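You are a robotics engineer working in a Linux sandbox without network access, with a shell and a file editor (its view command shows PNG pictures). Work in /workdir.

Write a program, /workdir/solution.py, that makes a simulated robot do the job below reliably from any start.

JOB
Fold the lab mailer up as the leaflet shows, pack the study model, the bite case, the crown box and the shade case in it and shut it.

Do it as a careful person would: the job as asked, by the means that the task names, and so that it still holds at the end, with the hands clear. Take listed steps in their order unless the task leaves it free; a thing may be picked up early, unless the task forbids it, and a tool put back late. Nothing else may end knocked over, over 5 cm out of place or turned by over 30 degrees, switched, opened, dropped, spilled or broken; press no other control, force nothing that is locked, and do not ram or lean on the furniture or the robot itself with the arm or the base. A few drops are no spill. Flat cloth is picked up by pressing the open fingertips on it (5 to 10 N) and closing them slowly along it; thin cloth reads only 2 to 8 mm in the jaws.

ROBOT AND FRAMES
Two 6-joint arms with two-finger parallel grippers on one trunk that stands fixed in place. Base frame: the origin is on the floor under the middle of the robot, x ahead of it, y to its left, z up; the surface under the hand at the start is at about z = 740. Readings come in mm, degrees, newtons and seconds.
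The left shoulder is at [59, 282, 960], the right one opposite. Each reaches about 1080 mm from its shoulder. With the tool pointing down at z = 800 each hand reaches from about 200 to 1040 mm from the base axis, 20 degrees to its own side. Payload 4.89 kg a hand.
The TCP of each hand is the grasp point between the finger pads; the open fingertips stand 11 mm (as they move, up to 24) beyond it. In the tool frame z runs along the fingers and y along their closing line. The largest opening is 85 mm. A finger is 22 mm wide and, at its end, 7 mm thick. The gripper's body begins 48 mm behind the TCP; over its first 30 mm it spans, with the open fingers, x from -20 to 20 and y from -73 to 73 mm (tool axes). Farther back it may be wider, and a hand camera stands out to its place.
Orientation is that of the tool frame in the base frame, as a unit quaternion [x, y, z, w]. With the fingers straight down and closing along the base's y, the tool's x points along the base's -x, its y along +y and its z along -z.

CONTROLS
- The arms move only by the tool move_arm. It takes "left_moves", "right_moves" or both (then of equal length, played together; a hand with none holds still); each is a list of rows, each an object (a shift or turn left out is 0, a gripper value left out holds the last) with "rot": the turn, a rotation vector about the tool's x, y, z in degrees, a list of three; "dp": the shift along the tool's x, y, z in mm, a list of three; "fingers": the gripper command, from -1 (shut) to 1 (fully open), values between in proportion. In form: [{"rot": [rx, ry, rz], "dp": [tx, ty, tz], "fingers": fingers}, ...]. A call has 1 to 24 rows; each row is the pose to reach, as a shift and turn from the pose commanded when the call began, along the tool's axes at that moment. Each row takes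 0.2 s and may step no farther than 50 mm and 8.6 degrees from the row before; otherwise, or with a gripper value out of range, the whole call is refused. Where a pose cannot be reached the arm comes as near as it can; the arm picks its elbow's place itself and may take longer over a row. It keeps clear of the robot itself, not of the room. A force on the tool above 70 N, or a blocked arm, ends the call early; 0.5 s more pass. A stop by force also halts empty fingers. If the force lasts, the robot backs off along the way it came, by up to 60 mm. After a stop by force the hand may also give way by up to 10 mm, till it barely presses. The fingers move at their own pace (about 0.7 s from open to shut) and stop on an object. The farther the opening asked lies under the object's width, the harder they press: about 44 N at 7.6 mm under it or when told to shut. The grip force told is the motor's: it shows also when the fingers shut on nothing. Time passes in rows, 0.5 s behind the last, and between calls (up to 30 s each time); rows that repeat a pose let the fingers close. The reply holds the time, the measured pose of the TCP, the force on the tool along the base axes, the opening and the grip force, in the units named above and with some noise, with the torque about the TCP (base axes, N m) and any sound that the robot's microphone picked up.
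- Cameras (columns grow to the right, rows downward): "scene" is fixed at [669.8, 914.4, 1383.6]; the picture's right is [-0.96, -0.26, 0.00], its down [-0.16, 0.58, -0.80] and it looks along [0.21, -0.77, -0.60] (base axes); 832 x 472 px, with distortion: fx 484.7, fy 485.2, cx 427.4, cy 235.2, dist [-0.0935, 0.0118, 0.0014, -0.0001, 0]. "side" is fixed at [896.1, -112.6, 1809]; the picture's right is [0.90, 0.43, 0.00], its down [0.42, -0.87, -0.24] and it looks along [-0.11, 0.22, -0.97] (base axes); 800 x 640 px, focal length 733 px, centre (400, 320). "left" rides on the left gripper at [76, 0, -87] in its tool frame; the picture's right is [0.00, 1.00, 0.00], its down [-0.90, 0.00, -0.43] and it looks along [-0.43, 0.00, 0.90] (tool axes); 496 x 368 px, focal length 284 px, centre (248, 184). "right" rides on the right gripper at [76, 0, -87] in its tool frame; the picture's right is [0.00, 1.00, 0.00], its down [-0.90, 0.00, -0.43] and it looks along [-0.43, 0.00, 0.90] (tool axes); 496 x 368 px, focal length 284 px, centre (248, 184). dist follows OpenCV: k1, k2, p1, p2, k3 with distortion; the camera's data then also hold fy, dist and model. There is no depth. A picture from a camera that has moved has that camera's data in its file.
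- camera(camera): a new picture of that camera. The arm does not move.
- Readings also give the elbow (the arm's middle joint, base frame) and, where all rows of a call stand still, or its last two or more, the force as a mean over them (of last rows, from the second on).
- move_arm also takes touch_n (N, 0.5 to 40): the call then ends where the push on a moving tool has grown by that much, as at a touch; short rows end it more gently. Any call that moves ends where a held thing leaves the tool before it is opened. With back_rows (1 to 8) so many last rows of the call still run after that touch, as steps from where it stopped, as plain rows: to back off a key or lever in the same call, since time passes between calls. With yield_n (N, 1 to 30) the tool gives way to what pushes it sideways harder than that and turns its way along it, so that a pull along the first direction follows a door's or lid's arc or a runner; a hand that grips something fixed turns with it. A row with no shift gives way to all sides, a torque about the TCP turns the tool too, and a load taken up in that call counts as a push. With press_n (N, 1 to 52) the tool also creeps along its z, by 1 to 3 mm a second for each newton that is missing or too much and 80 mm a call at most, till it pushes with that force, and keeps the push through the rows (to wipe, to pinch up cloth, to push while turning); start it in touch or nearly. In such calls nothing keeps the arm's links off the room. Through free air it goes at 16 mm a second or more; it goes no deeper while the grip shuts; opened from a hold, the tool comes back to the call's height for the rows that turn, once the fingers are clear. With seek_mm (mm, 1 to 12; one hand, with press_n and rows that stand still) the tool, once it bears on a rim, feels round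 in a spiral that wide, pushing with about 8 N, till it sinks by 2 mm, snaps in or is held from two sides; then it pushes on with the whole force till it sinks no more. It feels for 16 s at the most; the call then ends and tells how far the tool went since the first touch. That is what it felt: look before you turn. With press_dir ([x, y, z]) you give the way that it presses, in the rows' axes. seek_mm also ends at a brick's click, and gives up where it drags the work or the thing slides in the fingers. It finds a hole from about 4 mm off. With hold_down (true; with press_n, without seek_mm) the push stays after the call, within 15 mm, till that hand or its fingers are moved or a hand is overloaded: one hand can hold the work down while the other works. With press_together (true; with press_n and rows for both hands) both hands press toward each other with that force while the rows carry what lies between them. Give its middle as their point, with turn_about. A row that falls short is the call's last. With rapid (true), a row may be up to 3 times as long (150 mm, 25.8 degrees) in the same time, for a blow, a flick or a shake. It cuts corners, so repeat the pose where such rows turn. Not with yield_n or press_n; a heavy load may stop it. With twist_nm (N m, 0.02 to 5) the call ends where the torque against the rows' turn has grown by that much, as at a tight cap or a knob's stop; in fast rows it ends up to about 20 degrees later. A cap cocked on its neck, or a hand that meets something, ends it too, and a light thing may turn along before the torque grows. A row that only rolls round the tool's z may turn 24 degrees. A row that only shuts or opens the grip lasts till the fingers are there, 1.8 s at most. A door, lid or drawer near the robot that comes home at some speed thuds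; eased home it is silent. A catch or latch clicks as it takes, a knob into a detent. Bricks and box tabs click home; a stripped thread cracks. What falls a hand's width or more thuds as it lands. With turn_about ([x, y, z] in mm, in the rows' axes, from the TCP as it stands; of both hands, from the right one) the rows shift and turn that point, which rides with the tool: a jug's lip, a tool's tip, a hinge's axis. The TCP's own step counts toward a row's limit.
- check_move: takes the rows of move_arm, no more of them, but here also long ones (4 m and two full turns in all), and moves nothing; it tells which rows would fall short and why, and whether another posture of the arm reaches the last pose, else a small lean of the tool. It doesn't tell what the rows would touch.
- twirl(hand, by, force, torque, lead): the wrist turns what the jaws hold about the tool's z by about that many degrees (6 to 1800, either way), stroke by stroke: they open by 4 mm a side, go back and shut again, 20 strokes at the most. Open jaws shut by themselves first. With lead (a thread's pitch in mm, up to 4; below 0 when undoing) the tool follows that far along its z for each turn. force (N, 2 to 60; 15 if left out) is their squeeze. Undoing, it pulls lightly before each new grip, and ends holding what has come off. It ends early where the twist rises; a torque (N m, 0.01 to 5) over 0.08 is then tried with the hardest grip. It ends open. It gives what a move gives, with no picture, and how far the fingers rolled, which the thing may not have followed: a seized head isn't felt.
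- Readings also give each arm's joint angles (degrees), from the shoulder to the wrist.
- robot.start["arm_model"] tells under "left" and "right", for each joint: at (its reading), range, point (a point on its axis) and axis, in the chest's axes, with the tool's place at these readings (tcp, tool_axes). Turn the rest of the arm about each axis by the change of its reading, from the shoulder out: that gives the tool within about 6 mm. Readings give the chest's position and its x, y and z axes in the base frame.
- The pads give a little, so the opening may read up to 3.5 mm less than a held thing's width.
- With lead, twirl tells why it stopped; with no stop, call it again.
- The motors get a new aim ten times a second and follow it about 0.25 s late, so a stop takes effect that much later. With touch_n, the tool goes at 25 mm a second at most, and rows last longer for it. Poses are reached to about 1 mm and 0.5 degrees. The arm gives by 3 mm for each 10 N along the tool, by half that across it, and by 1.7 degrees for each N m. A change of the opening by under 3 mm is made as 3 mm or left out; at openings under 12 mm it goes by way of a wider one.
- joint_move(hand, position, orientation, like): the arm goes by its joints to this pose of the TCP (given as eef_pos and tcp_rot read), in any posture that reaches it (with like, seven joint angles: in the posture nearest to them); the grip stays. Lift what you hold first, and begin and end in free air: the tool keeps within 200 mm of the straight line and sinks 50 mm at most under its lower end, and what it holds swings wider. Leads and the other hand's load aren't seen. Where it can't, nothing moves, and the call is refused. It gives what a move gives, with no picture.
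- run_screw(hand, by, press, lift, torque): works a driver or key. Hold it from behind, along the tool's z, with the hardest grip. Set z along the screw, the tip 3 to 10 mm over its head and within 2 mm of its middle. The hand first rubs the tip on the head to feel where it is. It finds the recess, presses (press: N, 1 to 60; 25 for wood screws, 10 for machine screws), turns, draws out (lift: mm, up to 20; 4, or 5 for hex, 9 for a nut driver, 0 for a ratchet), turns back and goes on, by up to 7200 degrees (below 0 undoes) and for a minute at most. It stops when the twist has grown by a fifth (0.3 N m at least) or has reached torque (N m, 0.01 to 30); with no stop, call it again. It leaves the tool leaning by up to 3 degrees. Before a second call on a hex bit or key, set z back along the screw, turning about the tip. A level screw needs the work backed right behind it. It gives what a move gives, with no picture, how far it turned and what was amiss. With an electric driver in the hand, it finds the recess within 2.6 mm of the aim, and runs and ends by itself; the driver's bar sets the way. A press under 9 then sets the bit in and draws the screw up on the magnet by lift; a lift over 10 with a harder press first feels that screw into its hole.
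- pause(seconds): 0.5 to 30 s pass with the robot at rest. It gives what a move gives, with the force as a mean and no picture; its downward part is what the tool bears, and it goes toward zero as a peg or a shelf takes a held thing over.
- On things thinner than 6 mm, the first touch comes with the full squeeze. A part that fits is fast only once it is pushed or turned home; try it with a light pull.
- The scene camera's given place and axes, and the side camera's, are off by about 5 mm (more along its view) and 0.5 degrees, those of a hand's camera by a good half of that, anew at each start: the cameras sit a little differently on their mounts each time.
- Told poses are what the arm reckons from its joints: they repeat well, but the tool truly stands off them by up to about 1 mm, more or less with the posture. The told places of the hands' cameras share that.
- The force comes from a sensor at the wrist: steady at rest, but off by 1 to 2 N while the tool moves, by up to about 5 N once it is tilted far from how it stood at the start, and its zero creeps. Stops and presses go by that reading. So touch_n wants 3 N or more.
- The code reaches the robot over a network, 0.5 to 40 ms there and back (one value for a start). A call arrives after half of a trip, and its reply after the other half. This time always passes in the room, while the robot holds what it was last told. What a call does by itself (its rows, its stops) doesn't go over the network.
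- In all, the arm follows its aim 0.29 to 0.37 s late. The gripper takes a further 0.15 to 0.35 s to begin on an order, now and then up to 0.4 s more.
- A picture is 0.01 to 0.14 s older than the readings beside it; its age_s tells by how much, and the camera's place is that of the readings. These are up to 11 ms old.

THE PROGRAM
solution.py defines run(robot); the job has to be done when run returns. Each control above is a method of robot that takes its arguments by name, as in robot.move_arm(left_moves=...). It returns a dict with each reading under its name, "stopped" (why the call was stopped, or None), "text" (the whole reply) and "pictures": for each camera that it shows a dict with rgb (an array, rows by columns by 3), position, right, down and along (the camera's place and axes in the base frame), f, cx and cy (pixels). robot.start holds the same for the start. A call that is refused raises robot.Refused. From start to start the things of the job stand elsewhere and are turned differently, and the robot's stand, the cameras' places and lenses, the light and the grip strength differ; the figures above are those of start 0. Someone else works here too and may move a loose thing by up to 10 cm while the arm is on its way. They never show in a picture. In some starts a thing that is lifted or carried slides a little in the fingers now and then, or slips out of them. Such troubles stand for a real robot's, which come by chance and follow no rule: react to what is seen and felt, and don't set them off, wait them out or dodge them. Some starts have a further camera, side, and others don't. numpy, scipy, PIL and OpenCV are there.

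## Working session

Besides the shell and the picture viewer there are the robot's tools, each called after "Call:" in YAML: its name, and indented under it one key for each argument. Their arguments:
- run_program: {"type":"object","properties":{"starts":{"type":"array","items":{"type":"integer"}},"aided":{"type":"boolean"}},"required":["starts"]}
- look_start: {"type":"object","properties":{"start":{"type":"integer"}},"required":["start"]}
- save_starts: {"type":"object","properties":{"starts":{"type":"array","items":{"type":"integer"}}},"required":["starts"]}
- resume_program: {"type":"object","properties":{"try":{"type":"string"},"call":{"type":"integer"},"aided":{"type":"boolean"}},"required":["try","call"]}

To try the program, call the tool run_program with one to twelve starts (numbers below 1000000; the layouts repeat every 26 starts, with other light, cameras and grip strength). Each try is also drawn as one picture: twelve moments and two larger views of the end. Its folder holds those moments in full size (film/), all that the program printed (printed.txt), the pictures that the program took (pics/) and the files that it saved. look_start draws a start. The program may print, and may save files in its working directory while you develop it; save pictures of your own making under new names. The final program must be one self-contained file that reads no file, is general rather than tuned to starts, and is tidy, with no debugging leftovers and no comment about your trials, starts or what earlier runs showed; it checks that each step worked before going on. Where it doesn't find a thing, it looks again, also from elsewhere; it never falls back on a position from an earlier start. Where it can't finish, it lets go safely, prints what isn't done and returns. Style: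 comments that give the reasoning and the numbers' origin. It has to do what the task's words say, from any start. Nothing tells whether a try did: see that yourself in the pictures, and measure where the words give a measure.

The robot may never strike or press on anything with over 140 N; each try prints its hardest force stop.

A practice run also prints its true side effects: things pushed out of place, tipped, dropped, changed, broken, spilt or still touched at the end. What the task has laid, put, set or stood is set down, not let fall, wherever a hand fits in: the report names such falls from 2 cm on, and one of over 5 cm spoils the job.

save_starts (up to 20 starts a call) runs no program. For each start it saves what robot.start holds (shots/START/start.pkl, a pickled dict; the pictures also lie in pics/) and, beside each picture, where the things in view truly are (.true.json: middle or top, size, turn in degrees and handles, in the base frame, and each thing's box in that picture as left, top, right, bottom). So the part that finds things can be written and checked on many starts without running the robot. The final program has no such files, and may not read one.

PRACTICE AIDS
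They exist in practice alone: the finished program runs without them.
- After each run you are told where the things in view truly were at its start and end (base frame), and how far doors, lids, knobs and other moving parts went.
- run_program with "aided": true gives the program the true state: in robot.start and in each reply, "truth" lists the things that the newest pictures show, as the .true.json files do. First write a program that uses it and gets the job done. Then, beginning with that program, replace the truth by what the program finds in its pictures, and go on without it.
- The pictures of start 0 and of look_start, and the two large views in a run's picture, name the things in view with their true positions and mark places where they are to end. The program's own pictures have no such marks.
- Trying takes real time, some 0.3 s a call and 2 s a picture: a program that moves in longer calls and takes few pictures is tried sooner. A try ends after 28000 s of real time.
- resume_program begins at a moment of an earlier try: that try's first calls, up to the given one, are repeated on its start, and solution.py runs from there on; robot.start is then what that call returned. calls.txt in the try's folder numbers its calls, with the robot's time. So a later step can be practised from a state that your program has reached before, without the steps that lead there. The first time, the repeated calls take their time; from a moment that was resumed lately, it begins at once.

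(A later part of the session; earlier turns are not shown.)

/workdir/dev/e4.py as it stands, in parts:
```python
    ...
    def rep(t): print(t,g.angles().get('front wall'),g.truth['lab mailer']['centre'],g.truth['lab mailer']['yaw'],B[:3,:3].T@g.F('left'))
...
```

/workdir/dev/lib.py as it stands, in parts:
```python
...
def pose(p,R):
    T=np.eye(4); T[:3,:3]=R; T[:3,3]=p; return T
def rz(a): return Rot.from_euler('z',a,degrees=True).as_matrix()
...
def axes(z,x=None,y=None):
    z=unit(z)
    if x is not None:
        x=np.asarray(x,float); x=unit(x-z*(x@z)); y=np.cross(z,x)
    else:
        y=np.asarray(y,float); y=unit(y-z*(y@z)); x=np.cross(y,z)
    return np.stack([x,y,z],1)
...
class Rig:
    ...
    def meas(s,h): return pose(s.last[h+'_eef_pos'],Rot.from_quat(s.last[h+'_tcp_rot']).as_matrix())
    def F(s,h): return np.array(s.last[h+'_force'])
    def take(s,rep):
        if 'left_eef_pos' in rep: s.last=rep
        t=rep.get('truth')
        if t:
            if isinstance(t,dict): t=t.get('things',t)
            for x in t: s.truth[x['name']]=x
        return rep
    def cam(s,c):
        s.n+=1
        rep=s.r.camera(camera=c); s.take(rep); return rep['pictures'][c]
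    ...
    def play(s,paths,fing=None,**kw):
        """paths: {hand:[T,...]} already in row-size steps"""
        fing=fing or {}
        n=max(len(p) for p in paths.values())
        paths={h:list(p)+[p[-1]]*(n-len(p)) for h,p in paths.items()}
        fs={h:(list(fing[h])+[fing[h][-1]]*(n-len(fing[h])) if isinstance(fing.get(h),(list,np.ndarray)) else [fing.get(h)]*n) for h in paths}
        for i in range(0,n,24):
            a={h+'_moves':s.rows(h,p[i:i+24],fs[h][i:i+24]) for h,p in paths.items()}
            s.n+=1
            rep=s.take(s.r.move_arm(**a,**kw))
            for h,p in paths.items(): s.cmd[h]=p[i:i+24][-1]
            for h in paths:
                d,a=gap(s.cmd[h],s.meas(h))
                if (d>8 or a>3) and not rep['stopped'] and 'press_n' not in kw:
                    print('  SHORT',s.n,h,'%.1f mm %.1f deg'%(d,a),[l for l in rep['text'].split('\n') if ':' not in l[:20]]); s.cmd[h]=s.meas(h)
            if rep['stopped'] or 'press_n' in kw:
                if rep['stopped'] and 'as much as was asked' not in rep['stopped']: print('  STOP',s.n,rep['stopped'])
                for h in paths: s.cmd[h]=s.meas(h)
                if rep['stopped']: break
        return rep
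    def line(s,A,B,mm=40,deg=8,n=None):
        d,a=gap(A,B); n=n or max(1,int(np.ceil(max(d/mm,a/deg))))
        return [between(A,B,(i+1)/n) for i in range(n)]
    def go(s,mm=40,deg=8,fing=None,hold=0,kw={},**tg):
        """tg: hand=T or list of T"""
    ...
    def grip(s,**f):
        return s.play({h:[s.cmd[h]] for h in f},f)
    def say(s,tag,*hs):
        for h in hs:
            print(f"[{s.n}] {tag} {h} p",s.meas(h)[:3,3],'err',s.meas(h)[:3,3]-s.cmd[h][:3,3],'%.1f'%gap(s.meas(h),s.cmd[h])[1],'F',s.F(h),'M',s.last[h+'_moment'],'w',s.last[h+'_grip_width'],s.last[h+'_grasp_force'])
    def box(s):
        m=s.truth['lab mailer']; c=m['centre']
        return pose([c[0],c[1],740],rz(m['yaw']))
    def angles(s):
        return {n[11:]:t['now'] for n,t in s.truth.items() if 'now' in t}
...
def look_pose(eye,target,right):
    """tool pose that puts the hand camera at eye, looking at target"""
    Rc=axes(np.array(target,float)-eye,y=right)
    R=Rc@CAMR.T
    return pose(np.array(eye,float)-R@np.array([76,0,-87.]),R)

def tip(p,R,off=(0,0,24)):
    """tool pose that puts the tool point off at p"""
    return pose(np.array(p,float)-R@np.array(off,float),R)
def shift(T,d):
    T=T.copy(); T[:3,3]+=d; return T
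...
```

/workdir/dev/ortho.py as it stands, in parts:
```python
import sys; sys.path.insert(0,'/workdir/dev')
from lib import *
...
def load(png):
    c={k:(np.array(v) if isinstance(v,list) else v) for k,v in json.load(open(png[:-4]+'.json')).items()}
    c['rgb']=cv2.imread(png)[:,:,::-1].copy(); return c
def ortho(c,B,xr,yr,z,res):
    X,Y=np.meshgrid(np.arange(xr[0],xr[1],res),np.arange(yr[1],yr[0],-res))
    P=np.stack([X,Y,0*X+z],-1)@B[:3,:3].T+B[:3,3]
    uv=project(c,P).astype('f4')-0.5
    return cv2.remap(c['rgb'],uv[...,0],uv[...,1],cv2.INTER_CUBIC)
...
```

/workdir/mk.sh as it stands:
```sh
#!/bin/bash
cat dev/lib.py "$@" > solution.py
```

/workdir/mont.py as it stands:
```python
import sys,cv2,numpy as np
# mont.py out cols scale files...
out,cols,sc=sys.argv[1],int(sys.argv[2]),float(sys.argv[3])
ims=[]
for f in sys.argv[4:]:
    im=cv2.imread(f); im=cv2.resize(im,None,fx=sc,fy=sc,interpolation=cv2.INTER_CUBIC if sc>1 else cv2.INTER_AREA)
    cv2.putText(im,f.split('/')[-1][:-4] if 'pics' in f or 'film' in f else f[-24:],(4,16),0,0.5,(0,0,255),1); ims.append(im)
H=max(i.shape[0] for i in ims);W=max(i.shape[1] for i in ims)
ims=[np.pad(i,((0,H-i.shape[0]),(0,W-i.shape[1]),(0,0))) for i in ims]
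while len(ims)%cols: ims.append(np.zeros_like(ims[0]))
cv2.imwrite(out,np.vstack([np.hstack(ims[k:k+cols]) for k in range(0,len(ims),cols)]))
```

Call:
run_program:
  starts: [23]
  aided: true

```text
start 23: the program ran to its end; ended at 87 s after 28 calls; force stops 17, the hardest at 115 N; side effects: lab mailer front is still touched; job bench is still touched; picture: runs/009_start23/film.png
truly, at the start (base frame, mm): lab mailer middle [737.0, 18.0, 741.0], turned -109.0 degrees; study model middle [789.0, -324.0, 759.0], turned -22.0 degrees; lab mailer inside top [741.0, 17.0, 743.0], turned -109.0 degrees; bite case middle [868.0, -357.0, 758.0], turned -22.0 degrees; crown box middle [816.0, -250.0, 756.0], turned -22.0 degrees; shade case middle [896.0, -287.0, 755.0], turned -22.0 degrees; lab mailer front wall middle [655.0, 46.0, 741.0], turned to 0.0 degrees (shut 90.0, open 0.0); lab mailer left front ear middle [695.0, 159.0, 741.0], turned to -0.0 degrees (shut 90.0, open 0.0); lab mailer right front ear middle [618.0, -68.0, 741.0], turned to -0.0 degrees (shut 90.0, open 0.0); lab mailer left outer wall middle [779.0, 140.0, 741.0], turned to -0.0 degrees (shut 90.0, open 0.0); lab mailer right inner wall middle [675.0, -168.0, 741.0], turned to 0.0 degrees (shut 90.0, open 0.0); lab mailer left wall top middle [789.0, 172.0, 741.0], turned to 0.0 degrees (shut 90.0, open 0.0); lab mailer left inner wall middle [800.0, 204.0, 741.0], turned to 0.0 degrees (shut 90.0, open 0.0); lab mailer right outer wall middle [696.0, -104.0, 741.0], turned to -0.0 degrees (shut 90.0, open 0.0); lab mailer right wall top middle [685.0, -136.0, 741.0], turned to 0.0 degrees (shut 90.0, open 0.0); lab mailer back wall middle [820.0, -10.0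, 741.0], turned to -0.0 degrees (shut 90.0, open 0.0)
truly, at the end (base frame, mm): lab mailer middle [690.0, 21.0, 742.0], turned -102.0 degrees; study model middle [789.0, -324.0, 759.0], turned -22.0 degrees; lab mailer inside top [694.0, 20.0, 743.0], turned -102.0 degrees; bite case middle [868.0, -357.0, 758.0], turned -22.0 degrees; crown box middle [816.0, -250.0, 756.0], turned -22.0 degrees; shade case middle [896.0, -287.0, 755.0], turned -22.0 degrees; lab mailer front wall middle [605.0, 39.0, 741.0], turned to -0.0 degrees (shut 90.0, open 0.0); lab mailer right outer wall middle [664.0, -105.0, 742.0], turned to -0.0 degrees (shut 90.0, open 0.0); lab mailer left front ear middle [630.0, 156.0, 742.0], turned to 0.1 degrees (shut 90.0, open 0.0); lab mailer right front ear middle [582.0, -79.0, 742.0], turned to 0.0 degrees (shut 90.0, open 0.0); lab mailer right wall top middle [657.0, -138.0, 742.0], turned to 0.0 degrees (shut 90.0, open 0.0); lab mailer back wall middle [775.0, 4.0, 742.0], turned to -0.0 degrees (shut 90.0, open 0.0); lab mailer right back ear middle [750.0, -113.0, 742.0], turned to 0.0 degrees (shut 90.0, open 0.0); lab mailer right inner wall middle [651.0, -171.0, 742.0], turned to 0.0 degrees (shut 90.0, open 0.0); lab mailer left outer wall middle [716.0, 148.0, 742.0], turned to 0.0 degrees (shut 90.0, open 0.0); lab mailer left wall top middle [723.0, 181.0, 742.0], turned to -0.0 degrees (shut 90.0, open 0.0)
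truly, parts that move: lab mailer front wall turns from 90 (shut) to 0 (open) degrees: 0 at the start, -0.1 to 0 on the way, -0 at the end; lab mailer left front ear turns from 90 (shut) to 0 (open) degrees: -0 at the start, -0 to 0.1 on the way, 0.1 at the end; lab mailer right front ear turns from 90 (shut) to 0 (open) degrees: -0 at the start, -0 to -0 on the way, 0 at the end; lab mailer left outer wall turns from 90 (shut) to 0 (open) degrees: -0 at the start, -0 to 0.2 on the way, 0 at the end; lab mailer right inner wall turns from 90 (shut) to 0 (open) degrees: 0 at the start, 0 to 0 on the way, 0 at the end; lab mailer left wall top turns from 90 (shut) to 0 (open) degrees: 0 at the start, 0 to 0 on the way, -0 at the end; lab mailer left inner wall turns from 90 (shut) to 0 (open) degrees: 0 at the start, 0 to 0 on the way, 0 at the end; lab mailer right outer wall turns from 90 (shut) to 0 (open) degrees: -0 at the start, -0 to -0 on the way, -0 at the end
top); the commanded pose is now the measured one
  back -0.0 [695.0, 20.0, 742.0] -102.0 [-3.2 -8.6 -7.9]
  STOP 16 stopped in row 9 (left hand): the force on the tool passed its limit at 77 N (the readings are from after the stop); the commanded pose is now the measured one
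at 45 -0.0 [695.0, 20.0, 742.0] -102.0 [-2.9 -9.  -8.9]
  STOP 17 stopped in row 3 (left hand): the force on the tool passed its limit at 96 N (the readings are from after the stop); the commanded pose is now the measured one
  back -0.0 [695.0, 20.0, 742.0] -102.0 [-3.5 -7.8 -7.8]
  STOP 18 stopped in row 9 (left hand): the force on the tool passed its limit at 72 N (the readings are from after the stop); the commanded pose is now the measured one
at 60 -0.0 [695.0, 20.0, 742.0] -102.0 [-3.  -8.  -9.5]
  STOP 19 stopped in row 3 (left hand): the force on the tool passed its limit at 82 N (the readings are from after the stop); the commanded pose is now the measured one
  back -0.0 [695.0, 20.0, 742.0] -102.0 [ -3.3 -11.1  -9.9]
  STOP 20 stopped in row 9 (left hand): the force on the tool passed its limit at 76 N (the readings are from after the stop); the commanded pose is now the measured one
at 90 -0.1 [694.0, 20.0, 742.0] -102.0 [ -4.8 -11.6 -10.1]
  STOP 22 stopped in row 3 (left hand): the force on the tool passed its limit at 96 N (the readings are from after the stop); the commanded pose is now the measured one
  back -0.0 [693.0, 20.0, 742.0] -102.0 [ -1.3 -15.3 -10.4]
  STOP 23 stopped in row 3 (left hand): the force on the tool passed its limit at 78 N (the readings are from after the stop); the commanded pose is now the measured one
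at 110 -0.0 [693.0, 20.0, 742.0] -102.0 [-2.7 -5.9 -8.1]
  STOP 24 stopped in row 3 (left hand): the force on the tool passed its limit at 110 N (the readings are from after the stop); the commanded pose is now the measured one
  back -0.0 [693.0, 20.0, 741.0] -102.0 [ -2.5 -10.3  -5.7]
  STOP 25 stopped in row 3 (left hand): the force on the tool passed its limit at 88 N (the readings are from after the stop); the commanded pose is now the measured one
at 130 -0.0 [691.0, 21.0, 742.0] -102.0 [-1.6 -5.6 -4.8]
  STOP 26 stopped in row 3 (left hand): the force on the tool passed its limit at 115 N (the readings are from after the stop); the commanded pose is now the measured one
  back -0.0 [690.0, 21.0, 742.0] -102.0 [ -0.8 -11.5  -6.3]
10 s -0.0 [690.0, 21.0, 742.0] -102.0 [-1.5 -6.9 -6.2]
40 s -0.0 [690.0, 21.0, 742.0] -102.0 [-1.7 -7.3 -6.2]
```

```bash
cd /workdir; head -9 runs/009_start23/printed.txt | cut -c1-300; cat runs/009_start23/calls.txt | head -8
```

```text
[3] hold right p [724.4 -28.4 758.5] err [0. 0. 0.] 0.0 F [-3.9  3.6 12.3] M [-0.49, -0.08, -0.28] w 85.6 0.4
[4] dragged right p [661.6 -30.6 757.6] err [0. 0. 0.] 0.0 F [ 2.7  3.  12.5] M [-0.46, -0.35, -0.25] w 86.8 1.7
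drag -0.0 [696.0, 20.0, 741.0] -102.0 [ 0.2 -0.   0.1]
[5] hold right p [661.1 -30.6 757.2] err [0. 0. 0.] 0.0 F [ 0.   3.3 30.4] M [-0.48, -0.2, -0.17] w 86.8 2.2
  STOP 7 stopped in row 7 (left hand): the force on the tool passed its limit at 82 N (the readings are from after the stop); the commanded pose is now the measured one
under 0.0 [695.0, 20.0, 741.0] -102.0 [ 0.2 -7.7  2.1]
  STOP 8 stopped in row 3 (left hand): the force on the tool passed its limit at 82 N (the readings are from after the stop); the commanded pose is now the measured one
at 5 -0.0 [695.0, 20.0, 741.0] -102.0 [-0.2 -9.6 -0.1]
  STOP 9 stopped in row 3 (left hand): the force on the tool passed its limit at 84 N (the readings are from after the stop); the commanded pose is now the measured one
1 3.3 s move_arm
2 4.1 s move_arm
3 6.4 s move_arm
4 9.1 s move_arm
5 11.0 s move_arm
6 15.1 s move_arm
7 16.9 s move_arm
8 18.0 s move_arm
```

```bash
cd /workdir; python3 - <<'E'
s=open('dev/lib.py').read()
s=s.replace("not in rep['stopped']: print('  STOP',s.n,rep['stopped'])","not in rep['stopped']:\n                    print('  STOP',s.n,rep['stopped'])\n                    if 'limit' in rep['stopped'] or 'blocked' in rep['stopped']: raise SystemError('force stop')")
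open('dev/lib.py','w').write(s)
E
cat > dev/e5.py <<'E'
def run(robot):
    g=Rig(robot)
    def st():
        m=g.truth['lab mailer']; return np.array([m['centre'][0],m['centre'][1],m['yaw']])
    sg=1
    for f,N,mm in ((1,3,8),(1,6,8),(1,12,8),(1,30,8),(1,6,3),(1,6,25),(-1,6,8),(0,6,8)):
        B=g.box()
        R=axes([0,0,-1],x=B[:3,:3]@[0,-1,0]); L={1:11,-1:24,0:21}[f]
        c=B[:3,3]
        g.go(left=tip(c+[0,0,25],R,(0,0,L)),fing={'left':f},hold=3)
        g.go(left=tip(c+[0,0,-3],R,(0,0,L)),mm=4,kw=dict(touch_n=3)); z=g.meas('left')[2,3]
        g.play({'left':[g.cmd['left']]*3},press_n=N)
        a=st(); T=g.cmd['left'].copy(); T[:3,3]+=[0,60*sg,0]; T[:3,:3]=rz(15*sg)@T[:3,:3]
        g.go(left=T,mm=mm,deg=mm/4,kw=dict(press_n=N))
        print(f,N,mm,'z',z,'moved',st()-a,g.F('left'),g.last['left_moment'],g.last['left_grip_width']); sg=-sg
        g.go(left=shift(g.cmd['left'],[0,0,25]))
E
./mk.sh dev/e5.py
```

```text
(no output)
```

Call:
run_program:
  starts: [23]
  aided: true

```text
start 23: the program ran to its end; ended at 68 s after 40 calls; force stops 0; side effects: none; picture: runs/010_start23/film.png
truly, at the start (base frame, mm): lab mailer middle [737.0, 18.0, 741.0], turned -109.0 degrees; study model middle [789.0, -324.0, 759.0], turned -22.0 degrees; lab mailer inside top [741.0, 17.0, 743.0], turned -109.0 degrees; bite case middle [868.0, -357.0, 758.0], turned -22.0 degrees; crown box middle [816.0, -250.0, 756.0], turned -22.0 degrees; shade case middle [896.0, -287.0, 755.0], turned -22.0 degrees; lab mailer front wall middle [655.0, 46.0, 741.0], turned to 0.0 degrees (shut 90.0, open 0.0); lab mailer left front ear middle [695.0, 159.0, 741.0], turned to -0.0 degrees (shut 90.0, open 0.0); lab mailer right front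 ear middle [618.0, -68.0, 741.0], turned to -0.0 degrees (shut 90.0, open 0.0); lab mailer left outer wall middle [779.0, 140.0, 741.0], turned to -0.0 degrees (shut 90.0, open 0.0); lab mailer right inner wall middle [675.0, -168.0, 741.0], turned to 0.0 degrees (shut 90.0, open 0.0); lab mailer left wall top middle [789.0, 172.0, 741.0], turned to 0.0 degrees (shut 90.0, open 0.0); lab mailer left inner wall middle [800.0, 204.0, 741.0], turned to 0.0 degrees (shut 90.0, open 0.0); lab mailer right outer wall middle [696.0, -104.0, 741.0], turned to -0.0 degrees (shut 90.0, open 0.0); lab mailer right wall top middle [685.0, -136.0, 741.0], turned to 0.0 degrees (shut 90.0, open 0.0); lab mailer back wall middle [820.0, -10.0, 741.0], turned to -0.0 degrees (shut 90.0, open 0.0)
truly, at the end (base frame, mm): lab mailer middle [761.0, 24.0, 742.0], turned -111.0 degrees; study model middle [789.0, -324.0, 759.0], turned -22.0 degrees; lab mailer inside top [765.0, 22.0, 743.0], turned -111.0 degrees; bite case middle [868.0, -357.0, 758.0], turned -22.0 degrees; crown box middle [816.0, -250.0, 756.0], turned -22.0 degrees; shade case middle [896.0, -287.0, 755.0], turned -22.0 degrees; lab mailer back wall middle [842.0, -8.0, 742.0], turned to -0.0 degrees (shut 90.0, open 0.0); lab mailer right outer wall middle [714.0, -96.0, 742.0], turned to 0.0 degrees (shut 90.0, open 0.0); lab mailer front wall middle [680.0, 55.0, 742.0], turned to 0.0 degrees (shut 90.0, open 0.0); lab mailer right back ear middle [797.0, -119.0, 742.0], turned to 0.0 degrees (shut 90.0, open 0.0); lab mailer right front ear middle [637.0, -57.0, 742.0], turned to 0.0 degrees (shut 90.0, open 0.0); lab mailer right wall top middle [701.0, -128.0, 742.0], turned to 0.0 degrees (shut 90.0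, open 0.0); lab mailer right inner wall middle [689.0, -159.0, 742.0], turned to -0.0 degrees (shut 90.0, open 0.0); lab mailer left outer wall middle [808.0, 144.0, 742.0], turned to 0.0 degrees (shut 90.0, open 0.0); lab mailer lid middle [921.0, -40.0, 741.0], turned to -0.0 degrees (shut 90.0, open 0.0); lab mailer left back ear middle [884.0, 104.0, 742.0], turned to 0.1 degrees (shut 90.0, open 0.0)
truly, parts that move: lab mailer front wall turns from 90 (shut) to 0 (open) degrees: 0 at the start, 0 to 0 on the way, 0 at the end; lab mailer left front ear turns from 90 (shut) to 0 (open) degrees: -0 at the start, -0 to -0 on the way, 0 at the end; lab mailer right front ear turns from 90 (shut) to 0 (open) degrees: -0 at the start, -0 to -0 on the way, 0 at the end; lab mailer left outer wall turns from 90 (shut) to 0 (open) degrees: -0 at the start, -0 to 0.2 on the way, 0 at the end; lab mailer right inner wall turns from 90 (shut) to 0 (open) degrees: 0 at the start, 0 to 0 on the way, -0 at the end; lab mailer left wall top turns from 90 (shut) to 0 (open) degrees: 0 at the start, 0 to 0 on the way, 0 at the end; lab mailer left inner wall turns from 90 (shut) to 0 (open) degrees: 0 at the start, 0 to 0 on the way, 0 at the end; lab mailer right outer wall turns from 90 (shut) to 0 (open) degrees: -0 at the start, -0 to 0.2 on the way, 0 at the end
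1 3 8 z 753.7 moved [ 0. 12.  0.] [-0.5 -2.   3.1] [0.08, 0.05, -0.01] 85.6
1 6 8 z 753.6 moved [  5. -27.  -1.] [-1.2  3.4  7.3] [0.16, -0.12, 0.16] 86.0
1 12 8 z 754.0 moved [ 4. 34.  1.] [-1.5 -5.  11.3] [-0.28, 0.04, -0.13] 86.8
1 30 8 z 754.4 moved [  6. -35.  -3.] [-6.9 14.7 39.6] [-0.39, 0.29, 0.21] 86.0
  SHORT 20 left 16.8 mm 1.9 deg ["left joints allow a turn about the tool's z of: [160.0, -180.0]"]
1 6 3 z 753.7 moved [ 2. 30.  1.] [-1.  -2.3  5.7] [-0.1, -0.03, -0.05] 85.6
1 6 25 z 753.8 moved [  3. -16.   0.] [-0.4  2.8  5.8] [0.1, -0.08, 0.1] 86.0
-1 6 8 z 766.8 moved [ 0. 31. -1.] [ 0.1 -3.3  6. ] [-0.05, -0.04, -0.02] 0.0
0 6 8 z 765.1 moved [  5. -21.   1.] [-2.   3.4  8.3] [0.09, -0.03, 0.01] 43.2
```

```bash
cd /workdir; cat > dev/e4.py <<'E'
def run(robot):
    g=Rig(robot)
    B=g.box()
    def W(x,y,z): return (B@[x,y,z,1])[:3]
    def D(x,y,z): return B[:3,:3]@[x,y,z]
    def rep(t): print(t,g.angles().get('front wall'),g.truth['lab mailer']['centre'],g.truth['lab mailer']['yaw'],B[:3,:3].T@g.F('left'))
    R=axes([0,0,-1],x=D(0,-1,0))
    g.go(left=tip(W(-156,72,25),R),right=tip(W(156,72,25),R),fing={'left':-1,'right':-1})
    g.go(left=tip(W(-156,72,0.7),R),right=tip(W(156,72,0.7),R),mm=8)
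    B2=pose([660,18,740],rz(-90))
    path=g.line(B,B2,mm=6,deg=2)
    g.play({h:[b@np.linalg.inv(B)@g.cmd[h] for b in path] for h in('left','right')}); rep('pushed'); g.say('','left','right')
    g.go(left=shift(g.cmd['left'],[0,0,80]),right=shift(g.cmd['right'],[0,0,80]))
    B=g.box(); assert B[0,3]<668
    RR=axes(D(-1.0,0,-1),x=D(1,0,0))
    dn=(RR.T@[0,0,-1]).tolist()
    R2=axes(D(0,1,-0.8),x=D(-1,0,0))
    g.go(right=tip(W(50,3,30),RR,(0,0,11)),left=tip(W(-55,-170,80),R2),fing={'right':1})
    r=g.go(right=tip(W(50,3,13),RR,(0,0,11))); 
    r=g.play({'right':[g.cmd['right']]*6},press_n=25,hold_down=True,press_dir=dn); g.say('hold','right')
    def face(a,r=45,o=0):
        a=np.radians(a); return W(-55,-56.5-r*np.cos(a)-(1.5+o)*np.sin(a),1.5+r*np.sin(a)-(1.5+o)*np.cos(a))
    g.go(left=[tip(W(-55,-140,-20),R2)])
    def on(a,o=0): return tip(face(a,56,o),R2,(0,4.4*np.sign(R2[2,1]),24))
    g.go(left=on(-10),mm=5,hold=3); rep('under')
    prev=-10
    for A in (5,10,20,30,45,60,90,110,130):
        g.go(left=[on(a) for a in np.arange(prev,A+1,5)],hold=3); rep('at %d'%A)
        if A==90: g.cam('scene')
        prev=max(-10,A-70)
        g.go(left=[on(a) for a in np.arange(A,prev-1,-5)],hold=3); rep('  back')
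    r=robot.pause(seconds=10); g.take(r); rep('10 s')
    r=robot.pause(seconds=30); g.take(r); rep('40 s')
E
./mk.sh dev/e4.py
```

```text
(no output)
```

Call:
run_program:
  starts: [23]
  aided: true

```text
start 23: the program ran to its end; ended at 126 s after 30 calls; force stops 0; side effects: lab mailer is still touched; picture: runs/011_start23/film.png
truly, at the start (base frame, mm): lab mailer middle [737.0, 18.0, 741.0], turned -109.0 degrees; study model middle [789.0, -324.0, 759.0], turned -22.0 degrees; lab mailer inside top [741.0, 17.0, 743.0], turned -109.0 degrees; bite case middle [868.0, -357.0, 758.0], turned -22.0 degrees; crown box middle [816.0, -250.0, 756.0], turned -22.0 degrees; shade case middle [896.0, -287.0, 755.0], turned -22.0 degrees; lab mailer front wall middle [655.0, 46.0, 741.0], turned to 0.0 degrees (shut 90.0, open 0.0); lab mailer left front ear middle [695.0, 159.0, 741.0], turned to -0.0 degrees (shut 90.0, open 0.0); lab mailer right front ear middle [618.0, -68.0, 741.0], turned to -0.0 degrees (shut 90.0, open 0.0); lab mailer left outer wall middle [779.0, 140.0, 741.0], turned to -0.0 degrees (shut 90.0, open 0.0); lab mailer right inner wall middle [675.0, -168.0, 741.0], turned to 0.0 degrees (shut 90.0, open 0.0); lab mailer left wall top middle [789.0, 172.0, 741.0], turned to 0.0 degrees (shut 90.0, open 0.0); lab mailer left inner wall middle [800.0, 204.0, 741.0], turned to 0.0 degrees (shut 90.0, open 0.0); lab mailer right outer wall middle [696.0, -104.0, 741.0], turned to -0.0 degrees (shut 90.0, open 0.0); lab mailer right wall top middle [685.0, -136.0, 741.0], turned to 0.0 degrees (shut 90.0, open 0.0); lab mailer back wall middle [820.0, -10.0, 741.0], turned to -0.0 degrees (shut 90.0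, open 0.0)
truly, at the end (base frame, mm): lab mailer middle [667.0, 15.0, 741.0], turned -91.0 degrees; study model middle [789.0, -324.0, 759.0], turned -22.0 degrees; lab mailer inside top [671.0, 15.0, 743.0], turned -91.0 degrees; bite case middle [868.0, -357.0, 758.0], turned -22.0 degrees; crown box middle [816.0, -250.0, 756.0], turned -22.0 degrees; shade case middle [896.0, -287.0, 755.0], turned -22.0 degrees; lab mailer right outer wall middle [664.0, -114.0, 742.0], turned to 0.0 degrees (shut 90.0, open 0.0); lab mailer front wall middle [580.0, 17.0, 742.0], turned to 1.2 degrees (shut 90.0, open 0.0); lab mailer left front ear middle [584.0, 137.0, 742.0], turned to 0.2 degrees (shut 90.0, open 0.0); lab mailer back wall middle [754.0, 13.0, 741.0], turned to 0.0 degrees (shut 90.0, open 0.0); lab mailer right back ear middle [750.0, -106.0, 742.0], turned to 0.0 degrees (shut 90.0, open 0.0); lab mailer right wall top middle [663.0, -148.0, 742.0], turned to 0.0 degrees (shut 90.0, open 0.0); lab mailer right front ear middle [579.0, -103.0, 742.0], turned to 0.1 degrees (shut 90.0, open 0.0); lab mailer right inner wall middle [663.0, -181.0, 742.0], turned to 0.0 degrees (shut 90.0, open 0.0); lab mailer left outer wall middle [670.0, 144.0, 742.0], turned to 0.0 degrees (shut 90.0, open 0.0); lab mailer left wall top middle [670.0, 178.0, 742.0], turned to 0.1 degrees (shut 90.0, open 0.0)
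truly, parts that move: lab mailer front wall turns from 90 (shut) to 0 (open) degrees: 0 at the start, 0 to 14 on the way, 1.2 at the end; lab mailer left front ear turns from 90 (shut) to 0 (open) degrees: -0 at the start, -0 to 0.2 on the way, 0.2 at the end; lab mailer right front ear turns from 90 (shut) to 0 (open) degrees: -0 at the start, -0 to 0.1 on the way, 0.1 at the end; lab mailer left outer wall turns from 90 (shut) to 0 (open) degrees: -0 at the start, -0 to -0 on the way, 0 at the end; lab mailer right inner wall turns from 90 (shut) to 0 (open) degrees: 0 at the start, 0 to 0 on the way, 0 at the end; lab mailer left wall top turns from 90 (shut) to 0 (open) degrees: 0 at the start, 0 to 0.1 on the way, 0.1 at the end; lab mailer left inner wall turns from 90 (shut) to 0 (open) degrees: 0 at the start, 0 to 0 on the way, 0 at the end; lab mailer right outer wall turns from 90 (shut) to 0 (open) degrees: -0 at the start, -0 to -0 on the way, 0 at the end
pushed 0.0 [664.0, 16.0, 742.0] -90.0 [ 0.3  0.1 -0.2]
[3]  left p [732.6 173.7 764.6] err [ 0.6 -0.3 -0.1] 0.2 F [ 0.  -0.3 -0.2] M [0.05, -0.03, 0.0] w 0.0 20.4
[3]  right p [ 732.2 -138.4  765.3] err [ 0.2 -0.4  0.6] 0.1 F [ 0.3 -0.1  0.3] M [0.01, 0.04, 0.0] w 0.0 18.1
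[7] hold right p [667.1 -41.8 757.9] err [0. 0. 0.] 0.0 F [-4.7  4.7 24.6] M [-0.43, 0.02, -0.14] w 85.6 0.9
under 0.8 [664.0, 16.0, 741.0] -90.0 [-3.2 -5.8 -3.1]
at 5 14.0 [664.0, 16.0, 741.0] -90.0 [-1.7 -1.4 -6.7]
  back 1.9 [665.0, 16.0, 741.0] -91.0 [-3.7 -6.4 -3.1]
at 10 0.0 [665.0, 15.0, 741.0] -91.0 [-1.5  1.3 -3. ]
  back 0.0 [667.0, 15.0, 741.0] -91.0 [-1.3  0.7 -2.9]
at 20 0.9 [667.0, 15.0, 741.0] -91.0 [-1.3  1.1 -2.9]
  back -0.0 [667.0, 15.0, 741.0] -91.0 [-1.4  1.1 -2.1]
at 30 1.3 [667.0, 15.0, 741.0] -91.0 [-1.2  0.6 -2.8]
  back 0.0 [667.0, 15.0, 741.0] -91.0 [-1.4  0.6 -3.2]
at 45 1.3 [667.0, 15.0, 741.0] -91.0 [-1.7  1.2 -2.9]
  back -0.0 [667.0, 15.0, 741.0] -91.0 [-1.3  1.4 -2.5]
at 60 0.6 [667.0, 15.0, 741.0] -91.0 [-1.8  1.1 -2.9]
  back 0.0 [667.0, 15.0, 741.0] -91.0 [-1.5  1.2 -2.8]
at 90 1.2 [667.0, 15.0, 741.0] -91.0 [-1.2  1.5 -2.9]
  back 1.2 [667.0, 15.0, 741.0] -91.0 [-1.7  1.2 -2.7]
at 110 1.2 [667.0, 15.0, 741.0] -91.0 [-1.6  1.1 -3. ]
  back 1.2 [667.0, 15.0, 741.0] -91.0 [-1.3  1.2 -2.7]
at 130 1.2 [667.0, 15.0, 741.0] -91.0 [-1.3  1.1 -3.1]
  back 1.2 [667.0, 15.0, 741.0] -91.0 [-1.1  1.4 -2.6]
10 s 1.2 [667.0, 15.0, 741.0] -91.0 [-1.6  1.3 -2.6]
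40 s 1.2 [667.0, 15.0, 741.0] -91.0 [-1.4  1.9 -2.8]
```

```bash
cd /workdir; head -8 runs/011_start23/calls.txt; cat > dev/e6.py <<'E'
def run(robot):
    g=Rig(robot)
    B=pose([664,16,740],rz(-90))
    def W(x,y,z): return (B@[x,y,z,1])[:3]
    def D(x,y,z): return B[:3,:3]@[x,y,z]
    def rep(t): print(t,g.angles().get('front wall'),g.truth['lab mailer']['centre'],g.truth['lab mailer']['tilt'],B[:3,:3].T@(g.F('left')-F0))
    p=np.radians(30)
    R2=axes(D(0,np.cos(p),-np.sin(p)),x=D(-1,0,0)); sg=np.sign(R2[2,1])
    def face(a,r=45,o=0):
        a=np.radians(a); return W(-55,-56.5-r*np.cos(a)-(1.5+o)*np.sin(a),1.5+r*np.sin(a)-(1.5+o)*np.cos(a))
    def on(a):
        if a>=30: return tip(face(a,48),R2,(0,4.4*sg,24))
        return tip(face(a,61),R2,(0,(4.4+3*min(1,(30-a)/10))*sg,11))
    g.go(left=[shift(on(-10),D(0,-40,60)),shift(on(-10),D(0,-40,0))])
    g.go(left=on(-10),mm=5,hold=3); F0=g.F('left'); rep('under')
    prev=-10
    for A in (5,10,20,30,45,60,90,110,130):
        g.go(left=[on(a) for a in np.arange(prev,A+1,5)],hold=3); rep('at %d'%A)
        if A==90: g.cam('scene')
        prev=max(-10,A-80)
        g.go(left=[on(a) for a in np.arange(A,prev-1,-5)],hold=3); rep('  back')
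    r=robot.pause(seconds=10); g.take(r); rep('10 s')
    r=robot.pause(seconds=30); g.take(r); rep('40 s')
E
./mk.sh dev/e6.py
```

```text
1 3.6 s move_arm
2 6.0 s move_arm
3 9.3 s move_arm
4 10.4 s move_arm
5 13.7 s move_arm
6 14.5 s move_arm
7 16.4 s move_arm
8 17.7 s move_arm
```

Call:
resume_program:
  try: "011_start23"
  call: 7
  aided: true

```text
start 23: the program ran to its end; ended at 129 s after 23 calls; force stops 0; side effects: lab mailer is still touched; picture: runs/012_start23/film.png
truly, at the start (base frame, mm): lab mailer middle [737.0, 18.0, 741.0], turned -109.0 degrees; study model middle [789.0, -324.0, 759.0], turned -22.0 degrees; lab mailer inside top [741.0, 17.0, 743.0], turned -109.0 degrees; bite case middle [868.0, -357.0, 758.0], turned -22.0 degrees; crown box middle [816.0, -250.0, 756.0], turned -22.0 degrees; shade case middle [896.0, -287.0, 755.0], turned -22.0 degrees; lab mailer front wall middle [655.0, 46.0, 741.0], turned to 0.0 degrees (shut 90.0, open 0.0); lab mailer left front ear middle [695.0, 159.0, 741.0], turned to -0.0 degrees (shut 90.0, open 0.0); lab mailer right front ear middle [618.0, -68.0, 741.0], turned to -0.0 degrees (shut 90.0, open 0.0); lab mailer left outer wall middle [779.0, 140.0, 741.0], turned to -0.0 degrees (shut 90.0, open 0.0); lab mailer right inner wall middle [675.0, -168.0, 741.0], turned to 0.0 degrees (shut 90.0, open 0.0); lab mailer left wall top middle [789.0, 172.0, 741.0], turned to 0.0 degrees (shut 90.0, open 0.0); lab mailer left inner wall middle [800.0, 204.0, 741.0], turned to 0.0 degrees (shut 90.0, open 0.0); lab mailer right outer wall middle [696.0, -104.0, 741.0], turned to -0.0 degrees (shut 90.0, open 0.0); lab mailer right wall top middle [685.0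, -136.0, 741.0], turned to 0.0 degrees (shut 90.0, open 0.0); lab mailer back wall middle [820.0, -10.0, 741.0], turned to -0.0 degrees (shut 90.0, open 0.0)
truly, at the end (base frame, mm): lab mailer middle [683.0, 4.0, 741.0], turned -103.0 degrees; study model middle [789.0, -324.0, 759.0], turned -22.0 degrees; lab mailer inside top [687.0, 3.0, 743.0], turned -103.0 degrees; bite case middle [868.0, -357.0, 758.0], turned -22.0 degrees; crown box middle [816.0, -250.0, 756.0], turned -22.0 degrees; shade case middle [896.0, -287.0, 755.0], turned -22.0 degrees; lab mailer front wall middle [604.0, 22.0, 759.0], turned to 35.5 degrees (shut 90.0, open 0.0); lab mailer right outer wall middle [654.0, -122.0, 742.0], turned to 0.6 degrees (shut 90.0, open 0.0); lab mailer back wall middle [768.0, -16.0, 741.0], turned to -0.0 degrees (shut 90.0, open 0.0); lab mailer right front ear middle [578.0, -95.0, 758.0], turned to 0.0 degrees (shut 90.0, open 0.0); lab mailer left front ear middle [631.0, 139.0, 758.0], turned to -0.0 degrees (shut 90.0, open 0.0); lab mailer right back ear middle [740.0, -132.0, 742.0], turned to 1.2 degrees (shut 90.0, open 0.0); lab mailer right wall top middle [647.0, -155.0, 742.0], turned to 0.0 degrees (shut 90.0, open 0.0); lab mailer right inner wall middle [639.0, -187.0, 743.0], turned to 0.0 degrees (shut 90.0, open 0.0); lab mailer left outer wall middle [712.0, 130.0, 742.0], turned to 0.0 degrees (shut 90.0, open 0.0); lab mailer lid middle [851.0, -35.0, 741.0], turned to -0.0 degrees (shut 90.0, open 0.0)
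truly, parts that move: lab mailer front wall turns from 90 (shut) to 0 (open) degrees: 0 at the start, 0 to 71.3 on the way, 35.5 at the end; lab mailer left front ear turns from 90 (shut) to 0 (open) degrees: -0 at the start, -0 to -0 on the way, -0 at the end; lab mailer right front ear turns from 90 (shut) to 0 (open) degrees: -0 at the start, -0 to -0 on the way, 0 at the end; lab mailer left outer wall turns from 90 (shut) to 0 (open) degrees: -0 at the start, -0 to -0 on the way, 0 at the end; lab mailer right inner wall turns from 90 (shut) to 0 (open) degrees: 0 at the start, 0 to 0 on the way, 0 at the end; lab mailer left wall top turns from 90 (shut) to 0 (open) degrees: 0 at the start, 0 to 0.1 on the way, 0.1 at the end; lab mailer left inner wall turns from 90 (shut) to 0 (open) degrees: 0 at the start, 0 to 0 on the way, 0 at the end; lab mailer right outer wall turns from 90 (shut) to 0 (open) degrees: -0 at the start, -0 to 1.3 on the way, 0.6 at the end
under 0.0 [663.0, 16.0, 741.0] 0 [0. 0. 0.]
at 5 9.9 [663.0, 16.0, 741.0] 0 [-0.3 -0.2 -4.1]
  back 1.2 [663.0, 16.0, 741.0] 0 [ 0.2  0.1 -0.3]
at 10 14.7 [663.0, 16.0, 741.0] 0 [ 0.6 -0.3 -5.2]
  back 1.2 [663.0, 16.0, 741.0] 0 [ 0.1 -0.1 -0.2]
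at 20 24.5 [663.0, 16.0, 741.0] 0 [ 1.3 -0.  -5. ]
  back 9.2 [664.0, 16.0, 741.0] 0 [ 0.2  0.5 -0.1]
at 30 37.8 [664.0, 16.0, 741.0] 0 [-1.1 -0.3 -5. ]
  back 16.4 [664.0, 16.0, 741.0] 0 [0.  0.  0.2]
at 45 50.0 [664.0, 16.0, 741.0] 0 [ 0.5 -1.7 -3.7]
  back 23.2 [664.0, 16.0, 741.0] 0 [0.1 0.2 0. ]
at 60 62.5 [664.0, 16.0, 741.0] 0 [-0.2 -1.8 -3.9]
  back 30.3 [664.0, 16.0, 741.0] 0 [ 0.3 -0.2 -0.3]
at 90 71.3 [674.0, 11.0, 744.0] 1 [-3.5 -8.2 -3.8]
  back 36.5 [673.0, 11.0, 741.0] 0 [ 0.2  0.2 -0.3]
at 110 71.2 [683.0, 4.0, 741.0] 0 [ -3.3 -11.2   6.1]
  back 38.6 [683.0, 4.0, 741.0] 0 [ 0.3 -0.1  0.1]
at 130 35.5 [683.0, 4.0, 741.0] 0 [ 0.3 -0.  -0.5]
  back 35.5 [683.0, 4.0, 741.0] 0 [ 0.4  0.4 -0.4]
10 s 35.5 [683.0, 4.0, 741.0] 0 [ 0.2  0.4 -0.1]
40 s 35.5 [683.0, 4.0, 741.0] 0 [ 0.4  0.3 -0.2]
```

```bash
cd /workdir; cat > dev/e6.py <<'E'
def run(robot):
    g=Rig(robot)
    B=pose([664,16,740],rz(-90))
    def W(x,y,z): return (B@[x,y,z,1])[:3]
    def D(x,y,z): return B[:3,:3]@[x,y,z]
    def rep(t): print(t,g.angles().get('front wall'),g.truth['lab mailer']['centre'],g.truth['lab mailer']['tilt'],B[:3,:3].T@(g.F('left')))
    RR=axes(D(-0.6,-0.55,-1),x=D(0.3,1,0))
    def Rp(a):
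        p=np.radians(np.interp(a,[60,170],[30,55])); return axes(D(0.0,np.cos(p),-np.sin(p)),x=D(-1,0,0))
    sg=np.sign(Rp(0)[2,1])
    def face(a,r=45,o=0):
        a=np.radians(a); return W(-15,-56.5-r*np.cos(a)-(1.5+o)*np.sin(a),1.5+r*np.sin(a)-(1.5+o)*np.cos(a))
    def on(a):
        if a>=30: return tip(face(a,46),Rp(a),(0,4.4*sg*np.interp(a,[120,150],[1,-1]),24))
        return tip(face(a,61),Rp(a),(0,(4.4+3*min(1,(30-a)/10))*sg,11))
    dn=(RR.T@[0,0,-1]).tolist()
    g.go(left=shift(on(-10),D(0,-40,60)),right=tip(W(10,28,50),RR))
    g.go(left=shift(on(-10),D(0,-40,0)),right=tip(W(10,28,11),RR)); g.say('','left','right')
    r=g.play({'right':[g.cmd['right']]*6},press_n=35,hold_down=True,press_dir=dn); g.say('hold','right')
    prev=-10
    for A,b in ((90,35),(120,55),(145,65),(160,70),(175,70)):
        g.go(left=[on(a) for a in np.arange(prev,A+1,5)],hold=3); rep('at %d'%A)
        prev=b
        g.go(left=[on(a) for a in np.r_[np.arange(A,prev,-8),prev]],hold=3); rep('  back')
    r=robot.pause(seconds=10); g.take(r); rep('10 s')
    g.go(left=shift(g.cmd['left'],D(0,-60,100)),right=shift(g.cmd['right'],[0,0,150]))
    R0=axes([0,0,-1],x=[0,-1,0])
    g.go(left=pose([600,200,930],R0),right=look_pose([600,-110,1010],[600,200,1010],[1,0,0])); g.say('','left','right'); g.cam('right')
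    g.grip(left=1); g.cam('right')
    g.go(left=pose([600,200,930],rz(-90)@R0)); g.say('','left','right'); g.cam('right')
E
./mk.sh dev/e6.py
```

```text
(no output)
```

Call:
resume_program:
  try: "011_start23"
  call: 4
  aided: true

```text
start 23: the program ran to its end; ended at 85 s after 22 calls; force stops 0; side effects: none; picture: runs/013_start23/film.png
truly, at the start (base frame, mm): lab mailer middle [737.0, 18.0, 741.0], turned -109.0 degrees; study model middle [789.0, -324.0, 759.0], turned -22.0 degrees; lab mailer inside top [741.0, 17.0, 743.0], turned -109.0 degrees; bite case middle [868.0, -357.0, 758.0], turned -22.0 degrees; crown box middle [816.0, -250.0, 756.0], turned -22.0 degrees; shade case middle [896.0, -287.0, 755.0], turned -22.0 degrees; lab mailer front wall middle [655.0, 46.0, 741.0], turned to 0.0 degrees (shut 90.0, open 0.0); lab mailer left front ear middle [695.0, 159.0, 741.0], turned to -0.0 degrees (shut 90.0, open 0.0); lab mailer right front ear middle [618.0, -68.0, 741.0], turned to -0.0 degrees (shut 90.0, open 0.0); lab mailer left outer wall middle [779.0, 140.0, 741.0], turned to -0.0 degrees (shut 90.0, open 0.0); lab mailer right inner wall middle [675.0, -168.0, 741.0], turned to 0.0 degrees (shut 90.0, open 0.0); lab mailer left wall top middle [789.0, 172.0, 741.0], turned to 0.0 degrees (shut 90.0, open 0.0); lab mailer left inner wall middle [800.0, 204.0, 741.0], turned to 0.0 degrees (shut 90.0, open 0.0); lab mailer right outer wall middle [696.0, -104.0, 741.0], turned to -0.0 degrees (shut 90.0, open 0.0); lab mailer right wall top middle [685.0, -136.0, 741.0], turned to 0.0 degrees (shut 90.0, open 0.0); lab mailer back wall middle [820.0, -10.0, 741.0], turned to -0.0 degrees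 (shut 90.0, open 0.0)
truly, at the end (base frame, mm): lab mailer middle [666.0, 16.0, 742.0], turned -90.0 degrees; study model middle [789.0, -324.0, 759.0], turned -22.0 degrees; lab mailer inside top [670.0, 16.0, 743.0], turned -90.0 degrees; bite case middle [868.0, -357.0, 758.0], turned -22.0 degrees; crown box middle [816.0, -250.0, 756.0], turned -22.0 degrees; shade case middle [896.0, -287.0, 755.0], turned -22.0 degrees; lab mailer front wall middle [611.0, 17.0, 772.0], turned to 91.7 degrees (shut 90.0, open 0.0); lab mailer left front ear middle [596.0, 131.0, 771.0], turned to -40.0 degrees (shut 90.0, open 0.0); lab mailer right front ear middle [594.0, -97.0, 771.0], turned to -40.0 degrees (shut 90.0, open 0.0); lab mailer left inner wall middle [668.0, 212.0, 742.0], turned to 0.0 degrees (shut 90.0, open 0.0); lab mailer left wall top middle [668.0, 179.0, 742.0], turned to 0.1 degrees (shut 90.0, open 0.0); lab mailer back wall middle [754.0, 16.0, 742.0], turned to 0.0 degrees (shut 90.0, open 0.0); lab mailer left outer wall middle [667.0, 145.0, 742.0], turned to 0.1 degrees (shut 90.0, open 0.0); lab mailer right outer wall middle [665.0, -113.0, 742.0], turned to 0.1 degrees (shut 90.0, open 0.0); lab mailer right back ear middle [751.0, -104.0, 742.0], turned to 0.0 degrees (shut 90.0, open 0.0); lab mailer right wall top middle [665.0, -147.0, 742.0], turned to 0.0 degrees (shut 90.0, open 0.0)
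truly, parts that move: lab mailer front wall turns from 90 (shut) to 0 (open) degrees: 0 at the start, 0 to 162 on the way, 91.7 at the end; lab mailer left front ear turns from 90 (shut) to 0 (open) degrees: -0 at the start, -78.8 to -0 on the way, -40 at the end; lab mailer right front ear turns from 90 (shut) to 0 (open) degrees: -0 at the start, -78.8 to -0 on the way, -40 at the end; lab mailer left outer wall turns from 90 (shut) to 0 (open) degrees: -0 at the start, -0 to 0.5 on the way, 0.1 at the end; lab mailer right inner wall turns from 90 (shut) to 0 (open) degrees: 0 at the start, 0 to 0 on the way, 0 at the end; lab mailer left wall top turns from 90 (shut) to 0 (open) degrees: 0 at the start, 0 to 0.1 on the way, 0.1 at the end; lab mailer left inner wall turns from 90 (shut) to 0 (open) degrees: 0 at the start, 0 to 0 on the way, 0 at the end; lab mailer right outer wall turns from 90 (shut) to 0 (open) degrees: -0 at the start, -0 to 0.4 on the way, 0.1 at the end
[2]  left p [494.8  31.  728.8] err [0.3 0.  0.3] 0.3 F [ 1.6  2.1 -2.8] M [-0.17, -0.21, -0.33] w 0.0 20.4
[2]  right p [701.3  -4.9 770.1] err [-0.9  0.3  0.5] 0.1 F [0.5 1.  2. ] M [-0.22, -0.06, 0.12] w 0.0 18.1
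[3] hold right p [701.5  -5.2 767.1] err [0. 0. 0.] 0.0 F [-10.8  -1.2  34.8] M [-0.02, 0.18, 0.17] w 0.0 18.3
at 90 87.8 [664.0, 16.0, 742.0] 0 [-1.8 -3.1 -5.2]
  back 44.4 [664.0, 16.0, 741.0] 0 [-1.6  1.7 -2.7]
at 120 117.7 [664.0, 16.0, 741.0] 0 [-0.2 -3.  -2.5]
  back 60.9 [664.0, 16.0, 741.0] 0 [-1.7  1.7 -3. ]
at 145 140.3 [665.0, 16.0, 741.0] 0 [-1.9 -8.3  0.6]
  back 73.9 [665.0, 16.0, 741.0] 0 [-1.8  1.4 -3.1]
at 160 149.3 [667.0, 16.0, 741.0] 0 [ -1.6 -13.3   7.6]
  back 82.2 [667.0, 16.0, 741.0] 0 [-1.4  1.5 -3.2]
  SHORT 12 left 8.9 mm 0.2 deg ['right_still pressing with: 35', "left joints allow a turn about the tool's z of: [100.0, -240.0]"]
at 175 162.0 [667.0, 16.0, 741.0] 0 [ -5.  -17.1  31.5]
  SHORT 14 left 8.4 mm 0.1 deg ['right_still pressing with: 35', "left joints allow a turn about the tool's z of: [100.0, -240.0]"]
  back 91.7 [667.0, 16.0, 741.0] 0 [-1.8  1.4 -2.7]
10 s 91.7 [667.0, 16.0, 741.0] 0 [-1.9  1.8 -3.1]
  SHORT 15 right 15.0 mm 0.7 deg ["left joints allow a turn about the tool's z of: [110.0, -240.0]", "right joints allow a turn about the tool's z of: [340.0, -10.0]"]
  SHORT 16 left 128.2 mm 117.4 deg ['right hand out of reach, approached as far as the arm can: row 8 (row 8: joint 6 at its end (1 is at the shoulder); short by 3.0 mm and 3.0 degrees)', "left joints allow a turn about the tool's z of: [30.0, -310.0]", "right joints allow a turn about the tool's z of: [350.0, 0.0]"]
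  SHORT 16 right 85.3 mm 97.1 deg ['right hand out of reach, approached as far as the arm can: row 8 (row 8: joint 6 at its end (1 is at the shoulder); short by 3.0 mm and 3.0 degrees)', "left joints allow a turn about the tool's z of: [30.0, -310.0]", "right joints allow a turn about the tool's z of: [350.0, 0.0]"]
[16]  left p [541.9  89.7 900.2] err [0. 0. 0.] 0.0 F [ 2.   1.8 -2.8] M [-0.37, -0.04, -0.39] w 0.0 20.5
[16]  right p [667.6   0.1 926.9] err [0. 0. 0.] 0.0 F [-1.8  3.2  1.4] M [-0.42, -0.16, -0.19] w 0.0 18.4
[20]  left p [600.1 200.5 930.5] err [0.1 0.5 0.5] 0.5 F [ 0.1 -0.6  0. ] M [0.08, -0.01, 0.0] w 85.2 0.1
[20]  right p [667.6   0.1 926.8] err [ 0.   0.  -0.1] 0.2 F [-1.8  3.3  1.4] M [-0.44, -0.17, -0.19] w 0.0 18.5
```

```bash
cd /workdir; ls -l --time-style=full-iso runs/013_start23/ runs/013_start23/pics | awk '{print $7,$9}' | head -30; for gl in egl osmesa; do MUJOCO_GL=$gl python3 -c "
import mujoco
m=mujoco.MjModel.from_xml_string('<mujoco><worldbody><geom size=\"1\"/></worldbody></mujoco>')
r=mujoco.Renderer(m); print('ok')" 2>&1 | tail -1; done
cat > dev/o2.py <<'E'
import sys; sys.path.insert(0,'/workdir/dev')
from ortho import *
B=pose([766,206,740],rz(-100))
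acc=0;w=0
ims=[]
for n,xr,yr in (('007',(-240,-60),(-20,240)),('013',(-160,160),(40,300))):
    c=load(f'runs/003_start3/pics/{n}_left.png')
    im=ortho(c,B,xr,yr,3,0.25)[:,:,::-1].copy()
    for x in range(-240,241,20):
        u=int((x-xr[0])/.25); cv2.line(im,(u,0),(u,2000),(0,0,255) if x%100==0 else (160,160,255),1); cv2.putText(im,str(x),(u+2,12),0,0.4,(0,0,255))
    for y in range(-120,301,20):
        v=int((yr[1]-y)/.25); cv2.line(im,(0,v),(2000,v),(0,0,255) if y%100==0 else (160,160,255),1); cv2.putText(im,str(y),(2,v-2),0,0.4,(0,0,255))
    ims.append(im)
cv2.imwrite('v/a.png',np.hstack(ims))
E
python3 dev/o2.py; python3 mont.py v/b.png 3 1.2 $(ls runs/013_start23/pics/*right.png | tail -3)
```

```text
 
 
00:00:00.000000000 calls.txt
21:30:50.327409085 film
00:00:00.000000000 film.png
21:30:41.865071890 pics
21:30:41.464570023 printed.txt
21:27:32.315122249 solution.py
 
 
 
00:00:00.000000000 031_right.json
00:00:00.000000000 031_right.png
00:00:00.000000000 034_right.json
00:00:00.000000000 034_right.png
00:00:00.000000000 036_right.json
00:00:00.000000000 036_right.png
AttributeError: 'NoneType' object has no attribute 'eglQueryString'
AttributeError: 'NoneType' object has no attribute 'glGetError'
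```

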